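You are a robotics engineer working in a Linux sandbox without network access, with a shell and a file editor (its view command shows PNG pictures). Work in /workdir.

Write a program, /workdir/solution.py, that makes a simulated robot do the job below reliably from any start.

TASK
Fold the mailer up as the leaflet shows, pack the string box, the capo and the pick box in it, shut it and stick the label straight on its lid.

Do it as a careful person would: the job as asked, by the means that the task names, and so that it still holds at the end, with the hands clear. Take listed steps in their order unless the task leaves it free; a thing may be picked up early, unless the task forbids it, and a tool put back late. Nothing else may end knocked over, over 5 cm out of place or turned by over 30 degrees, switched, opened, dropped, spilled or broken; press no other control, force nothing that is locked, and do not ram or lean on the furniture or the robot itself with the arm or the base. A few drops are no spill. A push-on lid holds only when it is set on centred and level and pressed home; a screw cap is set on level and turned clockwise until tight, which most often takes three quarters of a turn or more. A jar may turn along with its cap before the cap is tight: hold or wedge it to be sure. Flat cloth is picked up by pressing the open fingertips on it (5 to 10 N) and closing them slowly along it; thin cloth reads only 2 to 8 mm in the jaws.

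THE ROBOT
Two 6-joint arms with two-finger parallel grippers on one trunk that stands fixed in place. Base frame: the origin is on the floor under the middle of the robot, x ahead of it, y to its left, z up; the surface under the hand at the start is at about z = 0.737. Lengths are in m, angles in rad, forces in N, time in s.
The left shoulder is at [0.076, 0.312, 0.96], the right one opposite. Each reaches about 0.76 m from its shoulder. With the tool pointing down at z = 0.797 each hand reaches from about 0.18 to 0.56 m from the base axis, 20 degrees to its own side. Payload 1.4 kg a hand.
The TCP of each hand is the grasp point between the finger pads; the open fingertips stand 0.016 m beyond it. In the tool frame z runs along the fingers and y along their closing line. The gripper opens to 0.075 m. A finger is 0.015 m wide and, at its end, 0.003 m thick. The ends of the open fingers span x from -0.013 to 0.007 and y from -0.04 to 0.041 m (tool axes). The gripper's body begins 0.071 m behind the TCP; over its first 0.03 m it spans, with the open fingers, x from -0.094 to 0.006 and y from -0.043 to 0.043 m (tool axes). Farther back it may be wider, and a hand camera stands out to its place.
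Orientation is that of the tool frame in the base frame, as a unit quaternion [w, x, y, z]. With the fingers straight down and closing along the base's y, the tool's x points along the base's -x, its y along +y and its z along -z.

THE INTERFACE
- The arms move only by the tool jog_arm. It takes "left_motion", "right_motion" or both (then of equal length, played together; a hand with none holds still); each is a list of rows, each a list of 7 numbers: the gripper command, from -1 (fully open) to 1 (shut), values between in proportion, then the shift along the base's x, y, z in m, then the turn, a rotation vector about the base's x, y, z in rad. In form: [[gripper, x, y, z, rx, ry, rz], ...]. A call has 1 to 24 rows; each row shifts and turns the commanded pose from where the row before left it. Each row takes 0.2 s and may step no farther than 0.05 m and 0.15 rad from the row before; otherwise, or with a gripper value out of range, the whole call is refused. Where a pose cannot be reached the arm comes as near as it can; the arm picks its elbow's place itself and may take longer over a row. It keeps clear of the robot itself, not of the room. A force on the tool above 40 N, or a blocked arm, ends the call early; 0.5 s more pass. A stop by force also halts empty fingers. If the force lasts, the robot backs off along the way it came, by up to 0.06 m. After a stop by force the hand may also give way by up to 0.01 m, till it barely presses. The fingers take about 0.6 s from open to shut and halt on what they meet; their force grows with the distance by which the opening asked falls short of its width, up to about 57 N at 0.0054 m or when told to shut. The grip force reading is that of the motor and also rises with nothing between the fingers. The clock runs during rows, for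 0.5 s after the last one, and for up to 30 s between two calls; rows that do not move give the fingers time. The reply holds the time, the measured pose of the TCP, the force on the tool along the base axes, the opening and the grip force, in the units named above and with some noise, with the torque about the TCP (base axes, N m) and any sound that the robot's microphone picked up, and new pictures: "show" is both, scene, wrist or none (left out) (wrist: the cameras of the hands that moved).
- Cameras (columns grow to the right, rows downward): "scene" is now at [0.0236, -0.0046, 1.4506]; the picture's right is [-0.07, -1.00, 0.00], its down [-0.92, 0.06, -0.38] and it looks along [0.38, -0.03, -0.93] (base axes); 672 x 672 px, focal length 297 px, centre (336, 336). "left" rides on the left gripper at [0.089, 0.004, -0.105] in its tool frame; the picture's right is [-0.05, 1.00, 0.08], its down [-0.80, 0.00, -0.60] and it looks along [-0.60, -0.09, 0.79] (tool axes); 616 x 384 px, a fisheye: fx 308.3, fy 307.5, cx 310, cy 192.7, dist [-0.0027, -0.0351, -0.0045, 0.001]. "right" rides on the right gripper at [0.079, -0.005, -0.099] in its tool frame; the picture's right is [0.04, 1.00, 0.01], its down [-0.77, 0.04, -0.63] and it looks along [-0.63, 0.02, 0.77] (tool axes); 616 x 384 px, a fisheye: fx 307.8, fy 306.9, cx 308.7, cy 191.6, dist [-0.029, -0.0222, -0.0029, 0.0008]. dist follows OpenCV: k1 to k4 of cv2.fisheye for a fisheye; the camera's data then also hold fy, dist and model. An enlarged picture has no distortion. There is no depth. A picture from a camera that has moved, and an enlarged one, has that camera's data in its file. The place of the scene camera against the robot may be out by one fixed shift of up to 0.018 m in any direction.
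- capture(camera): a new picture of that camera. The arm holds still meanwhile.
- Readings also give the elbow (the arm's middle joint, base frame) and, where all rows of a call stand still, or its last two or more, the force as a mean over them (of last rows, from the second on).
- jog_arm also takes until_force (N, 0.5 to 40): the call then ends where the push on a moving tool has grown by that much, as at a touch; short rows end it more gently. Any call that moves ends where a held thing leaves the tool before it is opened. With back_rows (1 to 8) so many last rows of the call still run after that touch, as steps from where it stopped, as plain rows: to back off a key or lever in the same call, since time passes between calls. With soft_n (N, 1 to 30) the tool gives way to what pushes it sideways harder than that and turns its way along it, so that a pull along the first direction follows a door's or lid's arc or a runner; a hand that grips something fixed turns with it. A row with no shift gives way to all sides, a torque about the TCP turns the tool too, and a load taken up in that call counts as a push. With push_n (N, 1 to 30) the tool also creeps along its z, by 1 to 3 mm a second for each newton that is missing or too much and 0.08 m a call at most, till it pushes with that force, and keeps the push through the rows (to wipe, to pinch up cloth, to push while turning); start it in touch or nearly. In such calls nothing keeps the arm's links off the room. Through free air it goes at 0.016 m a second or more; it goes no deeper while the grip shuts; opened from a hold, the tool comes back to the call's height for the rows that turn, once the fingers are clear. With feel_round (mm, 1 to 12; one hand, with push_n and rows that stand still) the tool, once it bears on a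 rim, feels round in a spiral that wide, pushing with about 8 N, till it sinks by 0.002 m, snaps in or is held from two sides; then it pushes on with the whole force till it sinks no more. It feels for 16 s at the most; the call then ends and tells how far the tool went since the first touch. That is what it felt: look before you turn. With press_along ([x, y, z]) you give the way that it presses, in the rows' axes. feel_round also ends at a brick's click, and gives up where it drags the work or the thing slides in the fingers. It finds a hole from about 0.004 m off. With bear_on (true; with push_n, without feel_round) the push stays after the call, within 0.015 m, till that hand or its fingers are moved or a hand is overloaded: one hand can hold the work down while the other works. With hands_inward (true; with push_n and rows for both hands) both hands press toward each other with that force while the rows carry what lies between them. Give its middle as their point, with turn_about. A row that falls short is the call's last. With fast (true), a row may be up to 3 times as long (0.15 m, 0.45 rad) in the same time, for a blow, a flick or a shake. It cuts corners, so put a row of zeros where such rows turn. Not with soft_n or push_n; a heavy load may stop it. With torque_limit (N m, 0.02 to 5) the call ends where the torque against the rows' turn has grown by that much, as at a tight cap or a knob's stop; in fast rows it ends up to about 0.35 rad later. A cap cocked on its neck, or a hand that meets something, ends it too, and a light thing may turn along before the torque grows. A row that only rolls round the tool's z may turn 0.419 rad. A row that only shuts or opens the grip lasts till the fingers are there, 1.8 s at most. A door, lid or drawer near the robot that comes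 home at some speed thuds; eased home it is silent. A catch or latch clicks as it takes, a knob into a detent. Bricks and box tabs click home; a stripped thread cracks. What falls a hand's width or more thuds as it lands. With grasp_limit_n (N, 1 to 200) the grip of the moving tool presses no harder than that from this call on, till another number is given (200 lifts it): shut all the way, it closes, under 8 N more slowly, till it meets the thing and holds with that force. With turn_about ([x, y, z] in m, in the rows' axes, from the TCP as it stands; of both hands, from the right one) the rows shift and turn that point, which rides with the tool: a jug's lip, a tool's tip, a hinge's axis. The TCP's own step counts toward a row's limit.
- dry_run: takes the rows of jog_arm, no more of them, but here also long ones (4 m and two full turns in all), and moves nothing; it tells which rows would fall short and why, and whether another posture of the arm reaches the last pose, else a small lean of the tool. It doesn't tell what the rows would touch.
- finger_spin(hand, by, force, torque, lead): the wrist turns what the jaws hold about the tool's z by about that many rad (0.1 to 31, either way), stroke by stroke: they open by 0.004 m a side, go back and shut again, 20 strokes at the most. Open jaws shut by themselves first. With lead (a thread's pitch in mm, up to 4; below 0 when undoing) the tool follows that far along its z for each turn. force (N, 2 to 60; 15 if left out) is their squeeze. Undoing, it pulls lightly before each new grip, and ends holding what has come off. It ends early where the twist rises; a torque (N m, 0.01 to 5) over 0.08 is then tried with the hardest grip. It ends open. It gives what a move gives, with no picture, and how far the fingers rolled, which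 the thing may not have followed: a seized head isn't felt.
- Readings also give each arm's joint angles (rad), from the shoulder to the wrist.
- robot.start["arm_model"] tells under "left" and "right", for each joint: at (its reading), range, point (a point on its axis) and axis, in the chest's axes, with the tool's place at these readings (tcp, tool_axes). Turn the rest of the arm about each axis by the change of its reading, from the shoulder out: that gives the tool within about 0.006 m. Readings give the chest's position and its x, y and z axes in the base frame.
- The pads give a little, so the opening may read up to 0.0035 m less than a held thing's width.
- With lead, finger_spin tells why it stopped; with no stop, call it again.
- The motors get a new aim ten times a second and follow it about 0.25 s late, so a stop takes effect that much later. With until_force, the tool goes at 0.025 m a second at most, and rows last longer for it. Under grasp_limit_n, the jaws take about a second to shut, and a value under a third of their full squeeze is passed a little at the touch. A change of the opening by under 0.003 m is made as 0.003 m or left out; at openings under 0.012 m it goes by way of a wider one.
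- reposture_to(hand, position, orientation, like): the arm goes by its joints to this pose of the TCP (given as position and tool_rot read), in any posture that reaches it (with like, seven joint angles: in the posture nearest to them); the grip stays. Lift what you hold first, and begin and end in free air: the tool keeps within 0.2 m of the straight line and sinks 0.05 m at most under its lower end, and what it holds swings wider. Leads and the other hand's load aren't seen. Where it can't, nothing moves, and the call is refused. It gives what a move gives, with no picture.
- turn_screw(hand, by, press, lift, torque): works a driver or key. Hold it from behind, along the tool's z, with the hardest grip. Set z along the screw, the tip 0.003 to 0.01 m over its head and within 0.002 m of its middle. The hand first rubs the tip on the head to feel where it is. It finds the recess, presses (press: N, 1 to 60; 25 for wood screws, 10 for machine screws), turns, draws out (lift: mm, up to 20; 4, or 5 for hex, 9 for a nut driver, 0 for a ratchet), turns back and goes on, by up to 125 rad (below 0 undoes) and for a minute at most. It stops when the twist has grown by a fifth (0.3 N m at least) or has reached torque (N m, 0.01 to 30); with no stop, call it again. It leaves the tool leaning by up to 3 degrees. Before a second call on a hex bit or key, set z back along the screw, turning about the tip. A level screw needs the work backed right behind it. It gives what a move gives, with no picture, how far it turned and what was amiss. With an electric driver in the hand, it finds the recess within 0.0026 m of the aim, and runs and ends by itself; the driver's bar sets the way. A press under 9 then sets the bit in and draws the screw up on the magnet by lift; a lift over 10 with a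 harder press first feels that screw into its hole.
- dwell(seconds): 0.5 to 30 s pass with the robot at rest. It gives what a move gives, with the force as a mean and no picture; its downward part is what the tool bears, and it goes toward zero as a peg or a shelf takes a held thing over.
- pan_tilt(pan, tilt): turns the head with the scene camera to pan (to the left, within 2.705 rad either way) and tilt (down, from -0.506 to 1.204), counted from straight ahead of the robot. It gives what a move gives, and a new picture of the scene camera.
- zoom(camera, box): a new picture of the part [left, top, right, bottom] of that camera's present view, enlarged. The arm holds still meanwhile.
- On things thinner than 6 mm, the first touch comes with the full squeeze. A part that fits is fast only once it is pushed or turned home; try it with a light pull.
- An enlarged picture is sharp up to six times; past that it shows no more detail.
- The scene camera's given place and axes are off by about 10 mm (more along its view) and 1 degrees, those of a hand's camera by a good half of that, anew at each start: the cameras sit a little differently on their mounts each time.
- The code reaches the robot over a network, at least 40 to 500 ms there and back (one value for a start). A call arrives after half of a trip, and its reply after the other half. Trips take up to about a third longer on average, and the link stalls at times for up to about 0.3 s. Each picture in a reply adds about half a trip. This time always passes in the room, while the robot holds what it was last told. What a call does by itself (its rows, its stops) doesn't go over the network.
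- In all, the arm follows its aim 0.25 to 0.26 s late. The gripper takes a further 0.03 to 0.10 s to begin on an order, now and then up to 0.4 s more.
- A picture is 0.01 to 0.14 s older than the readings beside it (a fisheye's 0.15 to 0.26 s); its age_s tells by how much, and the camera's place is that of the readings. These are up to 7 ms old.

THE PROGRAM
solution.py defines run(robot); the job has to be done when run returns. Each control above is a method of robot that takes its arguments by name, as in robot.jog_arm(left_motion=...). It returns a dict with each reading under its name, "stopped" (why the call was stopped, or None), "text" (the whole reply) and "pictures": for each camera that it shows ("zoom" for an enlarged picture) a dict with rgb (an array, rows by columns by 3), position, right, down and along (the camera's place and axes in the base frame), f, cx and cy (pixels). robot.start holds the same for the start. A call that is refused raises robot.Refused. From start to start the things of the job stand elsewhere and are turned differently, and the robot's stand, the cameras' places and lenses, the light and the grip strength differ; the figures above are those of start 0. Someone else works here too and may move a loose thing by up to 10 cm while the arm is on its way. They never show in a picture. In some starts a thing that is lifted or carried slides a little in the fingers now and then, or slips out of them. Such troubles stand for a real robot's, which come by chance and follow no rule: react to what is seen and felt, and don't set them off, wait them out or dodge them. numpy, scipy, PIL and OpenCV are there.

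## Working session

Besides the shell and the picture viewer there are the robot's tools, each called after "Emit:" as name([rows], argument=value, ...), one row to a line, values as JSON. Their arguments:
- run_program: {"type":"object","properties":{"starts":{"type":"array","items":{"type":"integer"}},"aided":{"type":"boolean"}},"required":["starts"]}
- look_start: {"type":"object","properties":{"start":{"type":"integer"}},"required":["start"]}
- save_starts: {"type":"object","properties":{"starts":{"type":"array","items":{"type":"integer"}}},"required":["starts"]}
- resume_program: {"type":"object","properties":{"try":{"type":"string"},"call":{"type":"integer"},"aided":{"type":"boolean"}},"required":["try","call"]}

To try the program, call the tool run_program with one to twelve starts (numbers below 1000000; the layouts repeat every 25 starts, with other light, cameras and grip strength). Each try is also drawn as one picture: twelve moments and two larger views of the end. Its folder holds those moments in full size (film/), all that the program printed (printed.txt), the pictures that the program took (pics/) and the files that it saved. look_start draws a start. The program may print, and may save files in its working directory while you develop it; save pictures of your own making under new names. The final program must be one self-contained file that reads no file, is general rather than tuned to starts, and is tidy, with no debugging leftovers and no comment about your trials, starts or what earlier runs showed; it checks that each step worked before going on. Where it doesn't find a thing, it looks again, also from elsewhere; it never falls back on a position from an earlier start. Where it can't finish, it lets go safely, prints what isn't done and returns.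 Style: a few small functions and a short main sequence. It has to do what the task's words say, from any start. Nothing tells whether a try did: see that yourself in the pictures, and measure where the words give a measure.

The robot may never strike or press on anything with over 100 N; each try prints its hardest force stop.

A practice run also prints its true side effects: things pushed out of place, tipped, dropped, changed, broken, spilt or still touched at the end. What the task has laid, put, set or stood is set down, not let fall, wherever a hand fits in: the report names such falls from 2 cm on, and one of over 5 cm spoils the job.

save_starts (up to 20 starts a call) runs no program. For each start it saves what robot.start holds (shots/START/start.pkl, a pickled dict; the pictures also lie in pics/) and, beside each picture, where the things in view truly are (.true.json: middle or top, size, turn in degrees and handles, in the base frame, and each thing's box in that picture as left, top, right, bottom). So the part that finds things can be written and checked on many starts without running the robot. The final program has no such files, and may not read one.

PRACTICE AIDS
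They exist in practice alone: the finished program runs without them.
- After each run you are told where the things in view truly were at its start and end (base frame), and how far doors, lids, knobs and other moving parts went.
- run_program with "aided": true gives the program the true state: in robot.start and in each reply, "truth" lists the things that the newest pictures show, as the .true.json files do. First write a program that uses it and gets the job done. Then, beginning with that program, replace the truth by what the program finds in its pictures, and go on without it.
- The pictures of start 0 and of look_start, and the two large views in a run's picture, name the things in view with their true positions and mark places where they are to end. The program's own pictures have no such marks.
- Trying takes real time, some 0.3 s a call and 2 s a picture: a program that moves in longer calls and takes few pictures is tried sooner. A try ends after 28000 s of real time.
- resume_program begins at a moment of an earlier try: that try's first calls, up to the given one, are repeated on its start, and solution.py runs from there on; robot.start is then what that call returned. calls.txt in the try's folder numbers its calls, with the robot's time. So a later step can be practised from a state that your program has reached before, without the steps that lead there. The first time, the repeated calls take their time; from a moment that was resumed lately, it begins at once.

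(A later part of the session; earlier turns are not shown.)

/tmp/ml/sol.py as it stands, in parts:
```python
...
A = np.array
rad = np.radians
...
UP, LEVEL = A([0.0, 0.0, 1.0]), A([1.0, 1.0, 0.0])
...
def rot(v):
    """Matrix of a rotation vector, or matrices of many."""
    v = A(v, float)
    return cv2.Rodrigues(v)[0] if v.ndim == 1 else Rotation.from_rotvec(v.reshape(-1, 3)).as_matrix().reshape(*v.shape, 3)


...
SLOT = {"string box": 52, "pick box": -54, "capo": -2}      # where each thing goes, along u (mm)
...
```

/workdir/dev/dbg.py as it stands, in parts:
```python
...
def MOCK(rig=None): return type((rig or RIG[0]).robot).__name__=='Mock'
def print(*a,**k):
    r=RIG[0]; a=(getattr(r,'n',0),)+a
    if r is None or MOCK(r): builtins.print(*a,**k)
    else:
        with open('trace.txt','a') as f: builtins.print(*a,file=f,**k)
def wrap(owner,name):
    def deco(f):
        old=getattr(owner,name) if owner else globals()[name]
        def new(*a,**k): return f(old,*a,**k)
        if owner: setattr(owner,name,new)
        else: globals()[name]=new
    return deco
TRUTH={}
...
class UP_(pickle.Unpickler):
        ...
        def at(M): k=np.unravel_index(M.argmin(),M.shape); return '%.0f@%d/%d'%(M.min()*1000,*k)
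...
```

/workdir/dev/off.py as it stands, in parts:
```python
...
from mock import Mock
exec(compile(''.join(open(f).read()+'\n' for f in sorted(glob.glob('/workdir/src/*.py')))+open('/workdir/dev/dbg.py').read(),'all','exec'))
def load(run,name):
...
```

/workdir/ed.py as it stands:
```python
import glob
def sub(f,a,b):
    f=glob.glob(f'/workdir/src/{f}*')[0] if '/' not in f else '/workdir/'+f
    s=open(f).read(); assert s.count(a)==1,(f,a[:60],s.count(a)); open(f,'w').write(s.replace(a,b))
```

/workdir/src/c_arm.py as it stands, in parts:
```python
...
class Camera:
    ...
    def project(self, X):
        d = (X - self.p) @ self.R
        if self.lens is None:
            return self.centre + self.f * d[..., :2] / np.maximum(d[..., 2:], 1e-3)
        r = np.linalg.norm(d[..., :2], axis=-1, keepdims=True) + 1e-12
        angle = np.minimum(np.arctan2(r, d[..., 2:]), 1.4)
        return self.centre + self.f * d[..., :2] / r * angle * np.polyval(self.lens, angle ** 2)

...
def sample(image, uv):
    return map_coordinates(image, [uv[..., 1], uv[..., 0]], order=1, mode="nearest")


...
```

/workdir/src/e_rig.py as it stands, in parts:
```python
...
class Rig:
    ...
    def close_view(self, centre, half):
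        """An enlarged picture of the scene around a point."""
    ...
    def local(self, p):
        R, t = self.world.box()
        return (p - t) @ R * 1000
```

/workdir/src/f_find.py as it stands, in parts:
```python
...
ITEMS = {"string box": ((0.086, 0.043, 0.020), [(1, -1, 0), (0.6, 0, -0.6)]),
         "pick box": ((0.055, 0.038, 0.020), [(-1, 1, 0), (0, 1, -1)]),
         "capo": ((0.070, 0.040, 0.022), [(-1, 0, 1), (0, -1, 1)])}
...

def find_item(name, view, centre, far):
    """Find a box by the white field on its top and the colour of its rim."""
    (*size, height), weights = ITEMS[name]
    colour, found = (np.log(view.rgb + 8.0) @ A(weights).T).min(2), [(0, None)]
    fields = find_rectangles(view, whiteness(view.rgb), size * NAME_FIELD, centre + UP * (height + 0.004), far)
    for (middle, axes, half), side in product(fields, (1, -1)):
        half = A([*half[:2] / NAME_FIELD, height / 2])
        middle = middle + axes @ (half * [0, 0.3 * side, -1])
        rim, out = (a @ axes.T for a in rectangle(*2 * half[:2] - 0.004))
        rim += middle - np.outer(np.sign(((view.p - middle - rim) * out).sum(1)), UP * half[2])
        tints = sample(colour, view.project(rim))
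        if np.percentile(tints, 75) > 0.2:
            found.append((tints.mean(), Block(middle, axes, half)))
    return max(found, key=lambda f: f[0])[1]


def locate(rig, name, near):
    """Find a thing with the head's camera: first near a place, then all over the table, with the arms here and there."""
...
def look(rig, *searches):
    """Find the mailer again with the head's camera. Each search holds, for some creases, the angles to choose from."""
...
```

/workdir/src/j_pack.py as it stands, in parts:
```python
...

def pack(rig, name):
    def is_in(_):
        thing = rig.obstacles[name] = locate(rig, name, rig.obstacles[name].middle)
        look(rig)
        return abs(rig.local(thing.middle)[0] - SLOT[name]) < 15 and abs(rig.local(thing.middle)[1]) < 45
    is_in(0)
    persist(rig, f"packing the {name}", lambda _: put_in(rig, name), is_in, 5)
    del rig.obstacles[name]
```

```bash
cd /workdir && python3 - <<'E'
from ed import sub
sub('f_','''def find_item(name, view, centre, far):
    """Find a box by the white field on its top and the colour of its rim."""
    (*size, height), weights = ITEMS[name]
    colour, found = (np.log(view.rgb + 8.0) @ A(weights).T).min(2), [(0, None)]
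''','''def tint(name, view):
    return (np.log(view.rgb + 8.0) @ A(ITEMS[name][1]).T).min(2)


def find_item(name, view, centre, far):
    """Find a box by the white field on its top and the colour of its rim."""
    (*size, height), colour, found = ITEMS[name][0], tint(name, view), [(0, None)]
''')
sub('j_','''def pack(rig, name):
    def is_in(_):
        thing = rig.obstacles[name] = locate(rig, name, rig.obstacles[name].middle)
        look(rig)
        return abs(rig.local(thing.middle)[0] - SLOT[name]) < 15 and abs(rig.local(thing.middle)[1]) < 45
    is_in(0)
''','''def shows_in_slot(rig, name):
    """Whether a thing's colour stands out at its place in the mailer."""
    view = rig.close_view(rig.at(0, 0), 0.15)
    slot = A([rig.at(SLOT[name] + u, v, 22) for u, v in product(range(-30, 31, 2), range(-25, 56, 2))])
    low, high = np.percentile(sample(tint(name, view), view.project(slot)), (15, 88))
    return high > max(0.1, low + 0.25)


def pack(rig, name):
    def is_in(_):
        look(rig)
        if shows_in_slot(rig, name):
            return True
        rig.obstacles[name] = locate(rig, name, rig.obstacles[name].middle)
        return False
    is_in(0)
''')
open('dev/dbg.py','a').write('''@wrap(None,'shows_in_slot')
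def _(old,rig,name):
    if MOCK(rig): return np.abs(rig.local(rig.obstacles[name].middle)[:2]).max()<70
    r=old(rig,name); t=TRUTH.get(name); m=TRUTH.get('mailer')
    if t and m:
        l=(A(t['centre'])-m['centre'])@rot(UP*rad(m['yaw']))*1000
        if r or np.abs(l[:2]).max()<100: print('  slot',r,l.round(),'yaw %.0f'%((t['yaw']-m['yaw'])%180),'tilt',t['tilt'])
    return r
''')
E
cat src/h_walls.py
```

```text
# ---------------------------------------------------------------- front and back walls

FORE = {"front": -1, "back": 1}
FINGER_EDGES = np.concatenate([np.linspace(b[k], b[k + 4], 12) for b in hand_blocks(0)[:2] for k in range(12)])


def prise_way(hinge, radius, angle, lean, camera, grip):
    """One finger's pad presses on a flat panel's cut edge and takes it up by friction."""
    R = hinge.tool(84, lean, camera)
    finger = R[:, 1] * np.sign(R[:, 1] @ hinge.flat) * 0.025 - UP * 0.006 * abs(np.sin(rad(lean)))

    def pose(r, a, height, inward=0.0, lift=0.0):
        return Pose(hinge.at(radius + r, a) + UP * (height - CARD / 2) / 1000 - finger, R, 0.05,
                    lift * hinge.along(a + 90) - inward * hinge.along(a))
    return [pose(7, 0, 22), pose(4, 0, 4), pose(4, 0, -4), pose(4, 0, -2, 0, -3.5), pose(-1, 0, -2, grip, -3.5), pose(-1, 0, 7, grip, 1)] + [
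        pose(-1, angle * s, 0, grip, 1) for s in (0.3, 0.5, 0.75, 1)]


def prise(rig, hand, way):
    """Take a flat panel up by its edge; a finger that slips over the edge shoots inward and tries again."""
    inward = unit(way[4].force * LEVEL)
    for _ in range(4):
        rig.move({hand: way[:2]}, step=0.012)
        rig.settle(hand, within=0.0012)
        rig.push(hand, way[2:4], step=0.004)
        rig.push(hand, way[4:5], step=0.004, wait=2)
        before = (rig.pose(hand)[0] - way[5].p) @ inward
        rig.push(hand, way[5:6], step=0.004)
        if (rig.pose(hand)[0] - way[5].p) @ inward < min(0.009, before + 0.004):
            rig.push(hand, way[6:], step=0.01, wait=7)
            rig.trim[hand] *= 0
            return
        rig.push(hand, [way[0].moved(inward * 0.02)], step=0.012)
    raise Trouble("a flap does not come up from the table")


def pinch(rig, hand, way, step=0.012):
    rig.move({hand: way}, step=step, wait=4, grasp_limit_n=200)
    if rig.gap(hand) < 0.001:
        raise Trouble("the fingers close on nothing")


def sweeping(hinge, radius, angle, R, depth, out, force=0.0):
    """The pose in which shut fingers push a panel round its crease, reaching behind it by depth past the edge that faces out."""
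    hull = FINGER_EDGES @ R.T * 1000
    behind = hull[hull @ out < depth] @ hinge.along(angle + 90)
    return Pose(hinge.at(radius, angle, -behind.max()), R, 0.0, force * hinge.along(angle + 90))


def side_leans(rig, hand, tilts, ways):
    """Tool axes for a hand that leans toward its own side of the mailer, or by these ways round from there toward the front."""
    s = SIDE[hand]
    return A([leaning(rig.way(s * np.cos(way), -np.sin(way)), tilt, -s * roll) for tilt, way, roll in product(tilts, rad(ways), range(-80, 121, 20))])


def best_chains(leans, stages):
    """The cheapest ways to lean through the stages of a push, given each lean's cost at each, with little turning in between."""
    turning = 8 * (3 - np.einsum("aij,bij->ab", leans, leans))
    total, chains = np.zeros(len(leans)), np.zeros((len(leans), 0), int)
    for costs in stages:
        chains = np.c_[chains[(total + turning).argmin(1)], :len(leans)]
        total = (total + turning).min(1) + np.minimum(costs, 1000)
    return chains[total.argsort()[:25]]


def tip_options(rig, wall):
    """Ways to prise a left ear up, take it by its faces, tip its wall up with it and press it flat again."""
    name, f = wall[0] + "earL", FORE[wall]
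    hinge, edge, ear = crease(rig, wall, 0), crease(rig, name, 82 * f), crease(rig, name, 87 * f)
    for slant, lean, camera, lift in product((-8, 0, 8), (-24, -12, 0, 12, 24), (1, -1), (44, 54)):
        R, up = ear.tool(56, lean, camera), prise_way(edge, 57.2, 56, slant, camera, 3.5)
        under = [ear.pushing(r, 0, R, 0.07).moved(UP * h) for r, h in ((70, 0.03), (63, 0.004), (45, 0.004))]
        grip = Pose(ear.at(25, 56), R)
        top = hinge.turned(grip, lift)
        down = [Pose(rig.at(-u, f * v, w), up[0].R) for u, v, w in ((128, 58, 70), (132, 64, 30), (138, 69, 4))]
        lying = rig.world.angle(name) < 12
        yield (slant / 5) ** 2 + abs(lean) / 20 + (54 - lift) / 5, Way(
            prise=up * lying, off=[up[-1].eased(rig.way(-1, 0, 1) * 0.015)] * lying + under[:1], pinch=under[1:] + [grip],
            lift=[hinge.turned(grip, lift / 2), top], leave=[top.back(0.045, gap=0.04), down[0]], flatten=down[1:] + [down[2].moved(force=-2 * UP)])


def tip_wall(rig, wall):
    world, ear = rig.world, wall[0] + "earL"
    spots = [(abs(u - 10) / 30 + (50 - v) / 20, u, FORE[wall] * v) for u in (-10, 20, 50, 80) for v in (30, 48)]
    way = set_to(rig, FOR_WALLS, LEFT, lambda: ((tip_options(rig, wall), world.card([ear, wall, "outerL"])),
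                                                (pin_options(rig, spots, 12), world.card(**{wall: 54}))))
    if way.prise:
        prise(rig, LEFT, way.prise)
    rig.push(LEFT, way.off, step=0.015)
    pinch(rig, LEFT, way.pinch, 0.01)
    rig.move({LEFT: way.lift}, step=0.008, turn=0.08, wait=14)
    rig.move({LEFT: [way.lift[-1].moved(gap=0.04)]}, wait=1)
    rig.move({LEFT: way.leave}, step=0.025)
    rig.move({LEFT: way.flatten}, step=0.012, wait=5)
    rig.move({LEFT: way.flatten[::-1]}, step=0.015)
    world.expect(**{wall: 18, ear: 9})


def front_options(rig):
    """Ways to push the front wall up and over with one open finger."""
    angles = np.linspace(rig.world.angle("front"), 158, 11)
    for u, lean, camera, first in product((26, 45), (-30, -15, 0, 15, 30), (1, -1), (62, 72)):
        wall = crease(rig, "front", -u)
        push = [wall.pushing(55, a, wall.tool(np.interp(a, (20, 110), (first, 90)), lean, camera), 0.035, 12, 4.5 * (a > angles[0])) for a in angles]
        near = [push[0].moved(rig.way(0, -1) * 0.012 + UP * h) for h in (0.045, 0)]
        yield (lean / 25) ** 2 + (first - 62 + u - 26) / 10, Way(near=near, push=push)


def fold_front(rig):
    world = rig.world
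    spots = [(abs(u - 10) / 30 + abs(v - 10) / 20, u, v) for u in (-10, 15, 40) for v in (10, 25)]
    way = set_to(rig, FOR_WALLS, LEFT, lambda: ((front_options(rig), world.card(["front", "fearL", "fearR"])),
                                                (pin_options(rig, spots, 18), world.card(front=145))))
    rig.move({LEFT: way.near}, step=0.015)
    rig.track(LEFT, way.push)
    rig.call("dwell", seconds=4)
    rig.trim[LEFT] *= 0
    upright = min(way.push, key=lambda pose: abs(rig.local(pose.p)[1] + 48))
    back = [pose.eased() for pose in way.push[::-1] if rig.local(pose.p)[1] >= rig.local(upright.p)[1]]
    rig.push(LEFT, back + [upright.eased(UP * 0.04)], step=0.015)
    world.expect(front=85)


def lid_raise_options(rig):
    """Ways to take the lid, and the back wall with it, up by a finger behind its wing."""
    start, table = rig.world.angle("back"), rig.at(0, 0, 3)[2]
    for near, far, tilt, first in product((-0.6, -0.35, -0.1), (-0.1, 0.1), (60, 70), (54, 64)):
        push = []
        for angle in (start - 3, *np.linspace(start + 10, 106, 6)):
            toward, lean, u, radius, force = (np.interp(angle, (start, 45, 70, 100), values) for values in (
                (near, near / 2, far, far), (first, 80, 75, tilt), (113, 110, 103, 96), (130, 130, 125, 120), (0, 2, 2, 2)))
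            pose = sweeping(crease(rig, "back", -u), radius, angle, tilted(rig, (-1, toward), lean, (0, -1)), 133 - u, rig.way(-1, 0), force)
            push.append(pose.moved(UP * max(0, table - pose.p[2])))
        yield (64 - first) / 5 - 2 * near - 4 * far, Way(
            near=[push[0].moved(rig.way(-1, 0, 0.8) * 0.06), push[0].moved(rig.way(-1, 0, 0.2) * 0.03), push[0]], push=push[1:],
            leave=[push[-2].eased(), push[-4].eased(), push[-4].eased(rig.way(-1, 0) * 0.055)])


def raise_lid(rig):
    world = rig.world
    spots = [((u / 35) ** 2 + abs(v - 10) / 20, u, v) for u in (20, 55, 85, 130) for v in (10, -15)]
    way = set_to(rig, FOR_WALLS, LEFT, lambda: ((lid_raise_options(rig), world.card(["back", "lid", "tuck", "wingL", "bearL"])),
                                                (pin_options(rig, spots, 20), world.card(back=106))))
    rig.move({LEFT: way.near}, step=0.015)
    rig.move({LEFT: way.push}, step=0.015, wait=18)
    rig.move({LEFT: way.leave}, step=0.025)
    world.expect(back=55)


def lid_over_options(rig):
    """Ways to lay the standing lid over the floor, by a finger that slides from behind its tuck flap down to the wall, and to let it up again."""
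    start, out, leans = rig.world.angle("back"), rig.way(-1, 0), side_leans(rig, LEFT, range(10, 81, 10), range(-45, 46, 15))
    stages = [(start - 5, 190, 56), ((start + 80) / 2, 190, 56), (90, 185, 56), (103, 170, 56), (113, 145, 56), (121, 115, 54), (127, 85, 50),
              (132, 62, 45), (141, 60, 45), (150, 60, 45), (160, 60, 45), (125, 62, 50), (112, 105, 56), (98, 150, 56), (78, 185, 56)]
    poses = [[sweeping(wall, radius, angle, R, 27, out, 1.5 * angle / radius * (k > 0)) for R in leans]
             for k, (angle, radius, u) in enumerate(stages) for wall in [crease(rig, "back", -u)]]
    costs = A([rig.rate(LEFT, [(0, [pose]) for pose in stage], rig.world.card(stages=1, back=angle, lid=3))[0] for stage, (angle, _, _) in zip(poses, stages)])
    for chain in best_chains(leans, costs):
        way = [stage[k] for stage, k in zip(poses, chain)]
        yield costs[range(len(chain)), chain].mean(), Way(
            near=[way[0].moved(out * 0.05), way[0]], push=way[1:3], press=way[3:11],
            leave=[pose.eased() for pose in way[9:7:-1] + way[11:]] + [way[-1].eased(out * 0.05)])


def lay_lid_over(rig):
    world = rig.world
    spots = [(abs(u - 186) / 15 + abs(v) / 20, u, v) for u in (175, 186, 200) for v in (0, -25)]
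    way = set_to(rig, FOR_WALLS, LEFT, lambda: ((lid_over_options(rig), world.card(["back", "lid", "tuck", "wingL", "wingR", "bearL", "bearR"])),
                                                (pin_options(rig, spots, 24), world.card(back=156))))
    rig.move({LEFT: way.near}, step=0.015)
    rig.move({LEFT: way.push}, step=0.02)
    rig.track(LEFT, way.press)
    rig.call("dwell", seconds=4)
    rig.trim[LEFT] *= 0
    rig.push(LEFT, way.leave, step=0.02)
    world.expect(back=88)


def raise_wall(rig, wall, least):
    """Card springs back, so a wall is folded nearly flat over the floor to stay upright."""
    def step(_):
        if rig.world.angle(wall) < 10:
            tip_wall(rig, wall)
        elif wall == "front":
            fold_front(rig)
        elif rig.world.angle(wall) < 40:
            raise_lid(rig)
        else:
            lay_lid_over(rig)

    def stands(tries):
        look(rig, {wall: np.arange(0, 106, 1.5)}, {wall[0] + "earL": range(0, 50, 4)})
        return rig.world.angle(wall) > least - 1.5 * tries
    if rig.world.angle(wall) < least:
        persist(rig, f"raising the {wall} wall", step, stands, 8)
```

```bash
cd /workdir && cat src/i_sides.py src/k_lid.py src/l_label.py
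```

```text
# ---------------------------------------------------------------- ears and side walls

def ear_options(rig, hand, wall, peak):
    """Ways to push an ear of a standing wall round with the shut fingertips, low down so that the wall is not bent back."""
    name, leans = wall[0] + "ear" + END[hand], side_leans(rig, hand, range(8, 65, 8), range(-60, 121, 20))
    ear, upward, card = crease(rig, name, 72 * FORE[wall]), crease(rig, wall, 0).along(rig.world.angle(wall)), rig.world.card([name], **{wall: 92})
    stages = []
    for k, angle in enumerate(np.linspace(rig.world.angle(name) - 16, peak, 14)):
        overhang = (ear.along(angle + 90) @ leans @ FINGER_EDGES[FINGER_EDGES[:, 2] > -0.045].T).max(1)
        dislikes = 2 * (1 + leans[:, 2, 2]) + short(-overhang, -0.006, 0.003 if angle > 140 else 0.007)
        stages.append([(dislike, [pose.back(0.06), pose.back(0.03)] * (k == 0) + [pose])
                       for dislike, R in zip(dislikes, leans) for pose in [sweeping(ear, 43, angle, R, 35, upward)]])
    for chain in best_chains(leans, [rig.rate(hand, stage, card)[0] for stage in stages]):
        dislikes, pushes = zip(*[stage[k] for stage, k in zip(stages, chain)])
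        push = sum(pushes, [])
        yield sum(dislikes) / 4, Way(push=push, leave=[pose.moved(UP * 0.005) for pose in push[-2:-5:-1]] + [push[-4].back(0.06)])


def hold_for_side(rig, hand, force):
    """The plan by which the other hand holds the mailer while this one works at its side."""
    other = OTHER[hand]
    if rig.world.angle("outer" + END[other]) > 80:
        return wall_grip_options(rig, other, 22), rig.world.card(side_parts(other))
    return pin_options(rig, [(abs(u - 40) / 30, SIDE[other] * u, -4) for u in (25, 40, 58)], force), rig.world.card(lid=rig.world.angle("lid") + 8)


def fold_ear(rig, hand, wall):
    world, ear = rig.world, wall[0] + "ear" + END[hand]

    def step(tries):
        way = set_to(rig, FOR_SIDES, hand, lambda: ((ear_options(rig, hand, wall, 170 + 4 * tries), world.card([ear])), hold_for_side(rig, hand, 16)))
        rig.move({hand: way.push}, step=0.015, wait=10 + 10 * tries)
        rig.move({hand: way.leave}, step=0.02)
        world.expect(**{ear: 90})

    def is_in(tries):
        look(rig, {ear: range(-30, 121, 3)})
        return world.angle(ear) > 82 - 3 * tries
    persist(rig, f"folding the {hand} {wall} ear in", step, is_in)


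def side_lift_options(rig, hand):
    """Ways to prise a side flap up, bend its inner wall over, take that by the faces and lift the outer wall with it."""
    s, outer = SIDE[hand], crease(rig, "outer" + END[hand], -8)
    lying = rig.world.angle("top" + END[hand]) < 20
    for slant, lean, camera in product((-8, 0, 8), (0, 12, 24, 32), (s, -s)):
        def held(angle, direction, radius=25, gap=0.0, force=0.0):
            return Pose(outer.next(55, angle).at(radius, direction), outer.tool(direction, s * lean, camera), gap, force * outer.along(angle + 90))

        def behind(direction, radius=59.6, overlap=16, angle=0, gap=0.0, force=0.0):
            return outer.next(55, angle).pushing(radius, direction, outer.tool(72, s * lean, camera), gap, overlap, force)
        up = prise_way(outer, 114.6, 20, slant, camera, 8)[:6] + [
            prise_way(outer.next(55, 7), 59.6, a, np.interp(a, (20, 80), (slant, s * lean)), camera, grip)[-1]
            for a, grip in ((10, 7), (30, 5.5), (48, 4.5), (65, 4), (80, 3.5), (93, 2.5))]
        yield (slant / 5) ** 2 + lean / 20, Way(
            prise=up * lying, under=[behind(75, 82, 0, gap=0.05), behind(55, 82, 0), behind(30, 82, 0), behind(8, 69, 0)],
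            bend=[behind(a, angle=lift, force=1.8) for a, lift in ((45, 7), (75, 7), (100, 6), (120, 4), (140, 1), (155, 0), (168, 0))],
            over=[behind(a) for a in (150, 120, 90, 60)] + [held(0, 80, 80), held(0, 88, 75, 0.06), held(0, 88, gap=0.06)], pinch=[held(0, 88)],
            lift=[held(20, 94, force=4.5), held(42, 98, force=4.5), held(62, 102, force=4)],
            leave=[held(34, 100), held(30, 100, gap=0.04), held(30, 92, 75, OPEN)])


def lift_side(rig, hand):
    world, flap = rig.world, side_parts(hand)[:3]
    way = set_to(rig, FOR_SIDES, hand, lambda: ((side_lift_options(rig, hand), world.card(flap)), hold_for_side(rig, hand, 18)))
    if way.prise:
        prise(rig, hand, way.prise)
    rig.push(hand, way.under, step=0.02)
    rig.push(hand, way.bend, step=0.012, wait=18)
    rig.push(hand, way.over, step=0.02)
    pinch(rig, hand, way.pinch)
    rig.push(hand, way.lift, step=0.01, wait=16)
    rig.push(hand, way.leave, step=0.012)
    world.expect(**dict(zip(flap, (28, 66, 0))))


def side_roll_options(rig, hand):
    """Ways to stand a side wall up with one finger, tip its inner wall over with the other and squeeze it home."""
    s, start = SIDE[hand], rig.world.angle("outer" + END[hand])
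    for place, lean, camera in product((-6, -16), (12, 20, 28), (s, -s)):
        outer = crease(rig, "outer" + END[hand], place)

        def fork(angle, tool, gap=OPEN, overlap=12, force=3.5, length=56):
            return outer.pushing(length, angle, outer.tool(tool, s * lean, camera), max(gap, 0.0094), overlap, force).moved(gap=gap)
        yield (lean / 25) ** 2 - (place + 6) / 20, Way(
            near=[fork(start, 85, OPEN, -30, 0, 75), fork(start - 6, 65, OPEN, -15, 0, 66), fork(start - 10, 55, OPEN, 8, 0)],
            stand=[fork(35, 52), fork(55, 46), fork(72, 40), fork(85, 36)],
            roll=[fork(*pose, 2.5) for pose in ((84, 36, 0.04, 12), (84, 55, 0.04, 13), (84, 72, 0.04, 16), (85, 84, 0.044, 22),
                                                (86, 90, 0.044, 32), (87, 90, 0.04, 42))],
            home=[fork(88, 90, 0, 42, 1), fork(90, 93, 0, 50, 0)],
            leave=[fork(90, 90, gap, overlap, 0).moved(outer.flat * out) for gap, overlap, out in (
                (0.03, 48, 0.008), (0.04, 20, 0.015), (0.07, -20, 0.035), (0.07, -70, 0.035))])


def roll_in(rig, hand, way):
    """Tip the inner wall over into the mailer. If it comes to lie on the ears, let these spring back and do it again."""
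    for _ in range(4):
        rig.move({hand: way}, step=0.008, wait=2)
        if rig.miss(hand)[2] > -0.028:
            return
        rig.move({hand: way[::-1]}, step=0.012)
    raise Trouble("the inner wall does not go in over the ears")


def press_home(rig, hand, squeeze, deep):
    """Work the inner wall in over the ears, then stroke it down till its tabs click into the floor."""
    for _ in range(8):
        rig.move({hand: [squeeze]}, step=0.008, wait=4, grasp_limit_n=200)
        gap = rig.gap(hand)
        if gap < 0.012:
            rig.move({hand: [squeeze, deep.moved(force=-18 * UP)]}, step=0.012, wait=4, grasp_limit_n=22)
            rig.move({hand: [deep]}, step=0.015)
            if rig.heard("click"):
                return
        rig.move({hand: [squeeze.moved(gap=min(gap + 0.016, OPEN))]}, step=0.008, wait=1, grasp_limit_n=200)


def roll_side(rig, hand):
    world, flap = rig.world, side_parts(hand)
    way = set_to(rig, FOR_SIDES, hand, lambda: ((side_roll_options(rig, hand), world.card(flap)), hold_for_side(rig, hand, 18)))
    rig.heard("click")
    rig.move({hand: way.near}, step=0.02)
    rig.track(hand, way.stand)
    rig.trim[hand] *= 0
    roll_in(rig, hand, way.roll)
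    press_home(rig, hand, *way.home)
    rig.push(hand, way.leave[:1], wait=3, grasp_limit_n=200)
    rig.move({hand: way.leave}, step=0.02)
    world.expect(**dict(zip(flap, (90, 84, 96))))


def fold_side(rig, hand):
    world = rig.world
    outer, top, inner = side_parts(hand)[:3]

    def step(_):
        (roll_side if world.angle(outer) > 15 and world.angle(top) + world.angle(inner) > 45 else lift_side)(rig, hand)

    def stands(_):
        look(rig, {outer: range(0, 96, 4), top: range(-int(world.angle(inner)), 181 - int(world.angle(inner)), 6)})
        return world.angle(outer) > 80 and world.angle(top) + world.angle(inner) > 165
    persist(rig, f"folding the {hand} side wall", step, stands, 7)
    world.fix(front=89, back=89, **{outer: 90, top: 84, inner: 96, "fear" + END[hand]: 90, "bear" + END[hand]: 90})
# ---------------------------------------------------------------- the lid

LID = ["lid", "tuck", "wingL", "wingR"]


def backstop(rig, hand):
    """The plan by which a hand stands its shut fingers on the table right behind the back wall."""
    s, options = SIDE[hand], []
    for u, tilt, away, far in product((38, 48), (44, 52), (0.02, 0.15), ((0.08, 0.035, 0), (0.045, 0.025, 0.05), (0, 0.02, 0.07))):
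        hold = pressing(rig.at(s * u, 74, 1), tilted(rig, (s, away), tilt, (0, -1)), 10)
        near = [hold[0].moved(rig.world.box()[0] @ (A(far) * [s, 1, 1])), hold[0].moved(rig.way(s, 0.4) * 0.01)]
        options.append(((u - 38) / 10 + 5 * away + 30 * far[2], Way(near=near, hold=hold[1:])))
    return options, rig.world.card(["back"])


def wing_options(rig, hand, wanted):
    """Ways to take a wing of the standing lid by its faces from above and bend it in."""
    name, s = "wing" + END[hand], SIDE[hand]
    wing, start = crease(rig, name, 198), rig.world.angle(name)
    for lean, peak in product((50, 58, 65), (wanted, wanted - 8)):
        def held(angle, gap=0.0):
            return Pose(wing.at(29, angle), wing.tool(angle, -s * lean, s), gap)
        yield (lean - 50) / 4 + (wanted - peak) / 2, Way(
            pinch=[held(start, 0.04).back(0.05), held(start, 0.04), held(start)], bend=[held(angle) for angle in np.linspace(start, peak, 8)[1:]],
            leave=[held(90), held(90, 0.03), held(90, 0.03).back(0.06)])


def tuck_options(rig, hand, wanted):
    """Ways to take the tuck flap by its faces and bend it forward."""
    s, a, b = SIDE[hand], rig.world.angle("lid"), rig.world.angle("tuck")
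    for u, lean, camera, peak in product((0, s * 25), (0, 15, 30, 42), (1, -1), wanted - A([0, 9, 18])):
        lid = crease(rig, "lid", u)

        def held(angle, bend, radius=27, gap=0.0):
            return Pose(lid.next(119.5, angle).at(radius, angle + bend), lid.tool(angle + bend, s * lean, camera), gap)
        yield (lean / 30) ** 2 + (wanted - peak) / 4 + abs(u) / 50, Way(
            pinch=[held(a, b, 75, 0.05), held(a, b, gap=0.05), held(a, b)],
            bend=[held(*angles) for angles in np.linspace((a, b), (-6, peak), 6)[1:]],
            leave=[held(0, 0.58 * peak, radius, gap) for radius, gap in ((27, 0), (27, 0.04), (75, 0.04))])


def fold_flap(rig, hand, name, options, peak, least):
    """Bend a wing or the tuck flap until it stays at the least angle."""
    world = rig.world

    def step(tries):
        way = set_to(rig, FOR_LID, hand, lambda: ((options(rig, hand, peak + 6 * tries), world.card(LID)), backstop(rig, OTHER[hand])))
        pinch(rig, hand, way.pinch, 0.02)
        rig.move({hand: way.bend}, step=0.015, wait=22)
        rig.move({hand: way.leave}, step=0.02)
        world.expect(**{name: least + 5})

    def is_bent(tries):
        look(rig, {"lid": range(-10, 21, 2), name: range(0, 111, 4)})
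        return world.angle(name) > least - 3 * tries
    persist(rig, f"folding the lid's {'tuck flap' if name == 'tuck' else hand + ' wing'}", step, is_bent)


def nearer_hand(rig):
    return LEFT if rig.at(0, 0)[1] > -0.02 else RIGHT


def crease_options(rig, hand):
    """Ways to push the bent tuck flap on under the lid with one finger, till both fingers have the fold between them."""
    s, a, b = SIDE[hand], rig.world.angle("lid"), rig.world.angle("tuck")
    lid = crease(rig, "lid", -s * 40)
    for lean, camera in product((0, 12, 24, 34), (1, -1)):
        push = [Pose(lid.next(119.5, angle).at(36, angle + bend, -CARD / 2) - gap / 2 * lid.along(tool + 90),
                     lid.tool(tool, s * lean, camera), gap, force * rig.way(0, 1, -1.5))
                for angle, bend, tool, gap, force in np.linspace((a, b, 10, 0.055, 0), (41, 120, 22, 0.042, 3.5), 5)]
        yield (lean / 20) ** 2, Way(near=[push[0].moved(-far * lid.along(min(a + b, 75) + 110)) for far in (0.06, 0.007)], push=push,
                                    leave=[push[-1].eased(gap=0.06), push[-1].back(0.08, gap=OPEN)])


def crease_tuck(rig, gap):
    """Squeeze the tuck flap against the lid; the narrower the gap, the farther it stays bent."""
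    world, hand = rig.world, nearer_hand(rig)
    way = set_to(rig, FOR_LID, hand, lambda: ((crease_options(rig, hand), world.card(LID)), backstop(rig, OTHER[hand])))
    rig.move({hand: way.near})
    rig.settle(hand)
    rig.track(hand, way.push, 0.016)
    rig.move({hand: [rig.goal[hand].moved(gap=gap)]}, wait=22, grasp_limit_n=200)
    rig.trim[hand] *= 0
    rig.push(hand, way.leave, step=0.015)
    world.expect(lid=20, tuck=95)


def shut_options(rig, hand):
    """Ways to take the lid by its front fold, steer the tuck flap in behind the front wall and press the lid home with one finger."""
    lid, start = crease(rig, "lid", 0), rig.world.angle("lid")
    for lean, camera, tilt in product((0, 12, 24, 34), (1, -1), (39, 32)):
        def fork(angle, tool, gap):
            return Pose(lid.at(90, angle, -CARD / 2) + gap / 2 * lid.along(tool + 90), lid.tool(tool, SIDE[hand] * lean, camera), gap)
        seat, home = fork(start, max(start - 38, -8), 0.042), fork(91, 0, 0.06)
        yield (lean / 20) ** 2 + (39 - tilt) / 2, Way(
            near=[seat.back(0.08), seat.back(0.015)], lower=[seat, fork(56, 22, 0.04)], insert=[fork(56, 22, 0.029), fork(77, tilt, 0.029)],
            home=[fork(78, 18, 0.036), fork(81, 0, 0.06), home], leave=[home.moved(UP * 0.07)])


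def lead_lid_down(rig):
    world, hand = rig.world, nearer_hand(rig)
    way = make_room(rig, lambda: {hand: (list(shut_options(rig, hand)), world.card(LID + ["front"]))}, FOR_LID)[hand]
    rig.travel({hand: way[0]})
    check_mailer(rig)
    rig.move({hand: way.near}, grasp_limit_n=200)
    rig.settle(hand)
    rig.track(hand, way.lower)
    rig.move({hand: way.insert[:1]}, wait=3)
    rig.track(hand, way.insert + way.home)
    rig.move({hand: [way.home[-1].moved(force=-5 * UP)]}, step=0.012, wait=15)
    rig.trim[hand] *= 0
    rig.move({hand: way.leave}, step=0.02)
    world.expect(lid=89)


def shut_lid(rig):
    world = rig.world
    for hand in (RIGHT, LEFT):
        fold_flap(rig, hand, "wing" + END[hand], wing_options, 154, 79)
    fold_flap(rig, nearer_hand(rig), "tuck", tuck_options, 105, 38)

    def step(tries):
        if world.angle("tuck") < 70 or tries == 3:
            crease_tuck(rig, 0.018 * (tries < 3))
        else:
            lead_lid_down(rig)

    def is_shut(_):
        look(rig, {"lid": range(0, 93, 3), "tuck": range(40, 111, 7)})
        return world.angle("lid") > 84
    persist(rig, "shutting the lid", step, is_shut, 7)
    world.fix(back=90, lid=90, tuck=90, wingL=90, wingR=90)
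# ---------------------------------------------------------------- the label

LABEL_U, LID_TOP = 17, 57       # where the leaflet has the label, and the shut lid's height (mm)


def peel_options(label):
    """Ways to take the label by the edge that stands up from the feeder."""
    edge = Hinge(label.middle - 0.025 * label.axes[:, 0], label.axes[:, 1], -label.axes[:, 0])
    for angle, lean in product((35, 42, 49, 56, 62), (0, -8, 8)):
        grip = Pose(edge.at(5, 35), edge.tool(angle, lean, -1))
        ready = grip.moved(gap=0.062 * np.sin(rad(angle)))
        yield (angle - 35) / 4 + abs(lean) / 2, Way(near=[ready.back(0.04), ready.back(0.003)], take=[grip.moved(gap=0.02), grip],
                                                   peel=[grip.moved(UP * 0.1)])


def lay_options(rig, grip, label):
    """Ways to lay the held label on the lid, far end first, and to draw the fingers off its near end."""
    square = rig.world.box()[0] @ rot(UP * np.pi / 2) @ label.axes.T @ grip.R
    for tilt in (50, 42, 34):
        R = rot(rig.way(1, 0) * (rad(tilt) - np.arctan2(square[:, 2] @ rig.way(0, 1), -square[2, 2]))) @ square
        lay = [Pose(rig.at(LABEL_U, 46 - r * np.cos(a), LID_TOP + r * np.sin(a)), R) for a, r in np.linspace((rad(92 - tilt), 77), (rad(4), 73), 6)]
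        free = lay[-1].moved(R[:, 1] * np.sign(R[2, 1]) * 0.006, gap=0.012)
        yield (50 - tilt) / 4, Way(near=[lay[0].moved(UP * h) for h in (0.07, 0.015)], lay=lay, open=[free],
                                   leave=[free.moved(rig.way(0, -1) * 0.044), free.moved(rig.way(0, -1) * 0.044 + UP * 0.03)])


def peel_label(rig, way):
    label = rig.obstacles["label"]
    rig.travel({RIGHT: way[0]})
    seen = find_label(rig.view(RIGHT), label.middle * LEVEL + rig.at(0, 0) * UP, 0.1)
    make_sure(rig, is_near(seen, label), label.middle)
    rig.move({RIGHT: way.near}, step=0.012)
    rig.settle(RIGHT)
    rig.move({RIGHT: way.take}, wait=4, grasp_limit_n=200)
    rig.move({RIGHT: way.peel}, step=0.006)
    if rig.gap(RIGHT) < 0.0001:
        raise Trouble("it is not in the fingers")


def stick_label(rig):
    world, things = rig.world, rig.obstacles
    label, feeder = things.pop("label"), things.pop("feeder")
    try:
        peel = rig.best({RIGHT: (list(peel_options(label)), world.card())})[RIGHT]
    finally:
        things.update(label=label, feeder=feeder)

    def plans():
        return {RIGHT: (list(lay_options(rig, peel.take[-1], label)), world.card(LID + ["front"])),
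                LEFT: (pin_options(rig, [(0, LABEL_U, 25)], 6, LID_TOP), world.card())}
    make_room(rig, plans, FOR_LID)
    peel_label(rig, peel)
    world.find(rig.close_view(rig.at(0, 0), 0.25))
    ways = rig.best(plans())
    rig.travel({RIGHT: ways[RIGHT][0]}, 0.07)
    rig.move({RIGHT: ways[RIGHT].near}, step=0.012)
    rig.settle(RIGHT)
    rig.move({RIGHT: ways[RIGHT].lay}, step=0.005)
    rig.travel({LEFT: ways[LEFT][0]})
    take_hold(rig, {LEFT: ways[LEFT]})
    rig.move({RIGHT: ways[RIGHT].open}, wait=3)
    rig.move({RIGHT: ways[RIGHT].leave}, step=0.005)


def press_label(rig):
    """Press the label down all over, from the end that stuck first."""
    hand = nearer_hand(rig)
    options = [((tilt / 25) ** 2, Way(presses=[press[k] for v, u in product((38, 19, 0, -19, -38), (-17, 17))
                                               for press in [pressing(rig.at(LABEL_U + u, v, LID_TOP), R, 5)] for k in (0, 1, 2, 1, 0)]))
               for tilt, R in LEANS[::3]]
    way = rig.best({hand: (options, rig.world.card())})[hand]
    rig.travel({hand: way[0]})
    rig.move({hand: way}, step=0.007)
    rig.park()


def label_lid(rig):
    def is_on(_):
        look(rig)
        if find_label(rig.close_view(rig.at(0, 0), 0.16), rig.at(0, 0, LID_TOP) - UP * LABEL_HEIGHT, 0.13):
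            return True
        note_label(rig, locate(rig, "label", rig.obstacles["label"].middle))
    is_on(0)
    persist(rig, "sticking the label on", lambda _: stick_label(rig), is_on)
    press_label(rig)
```

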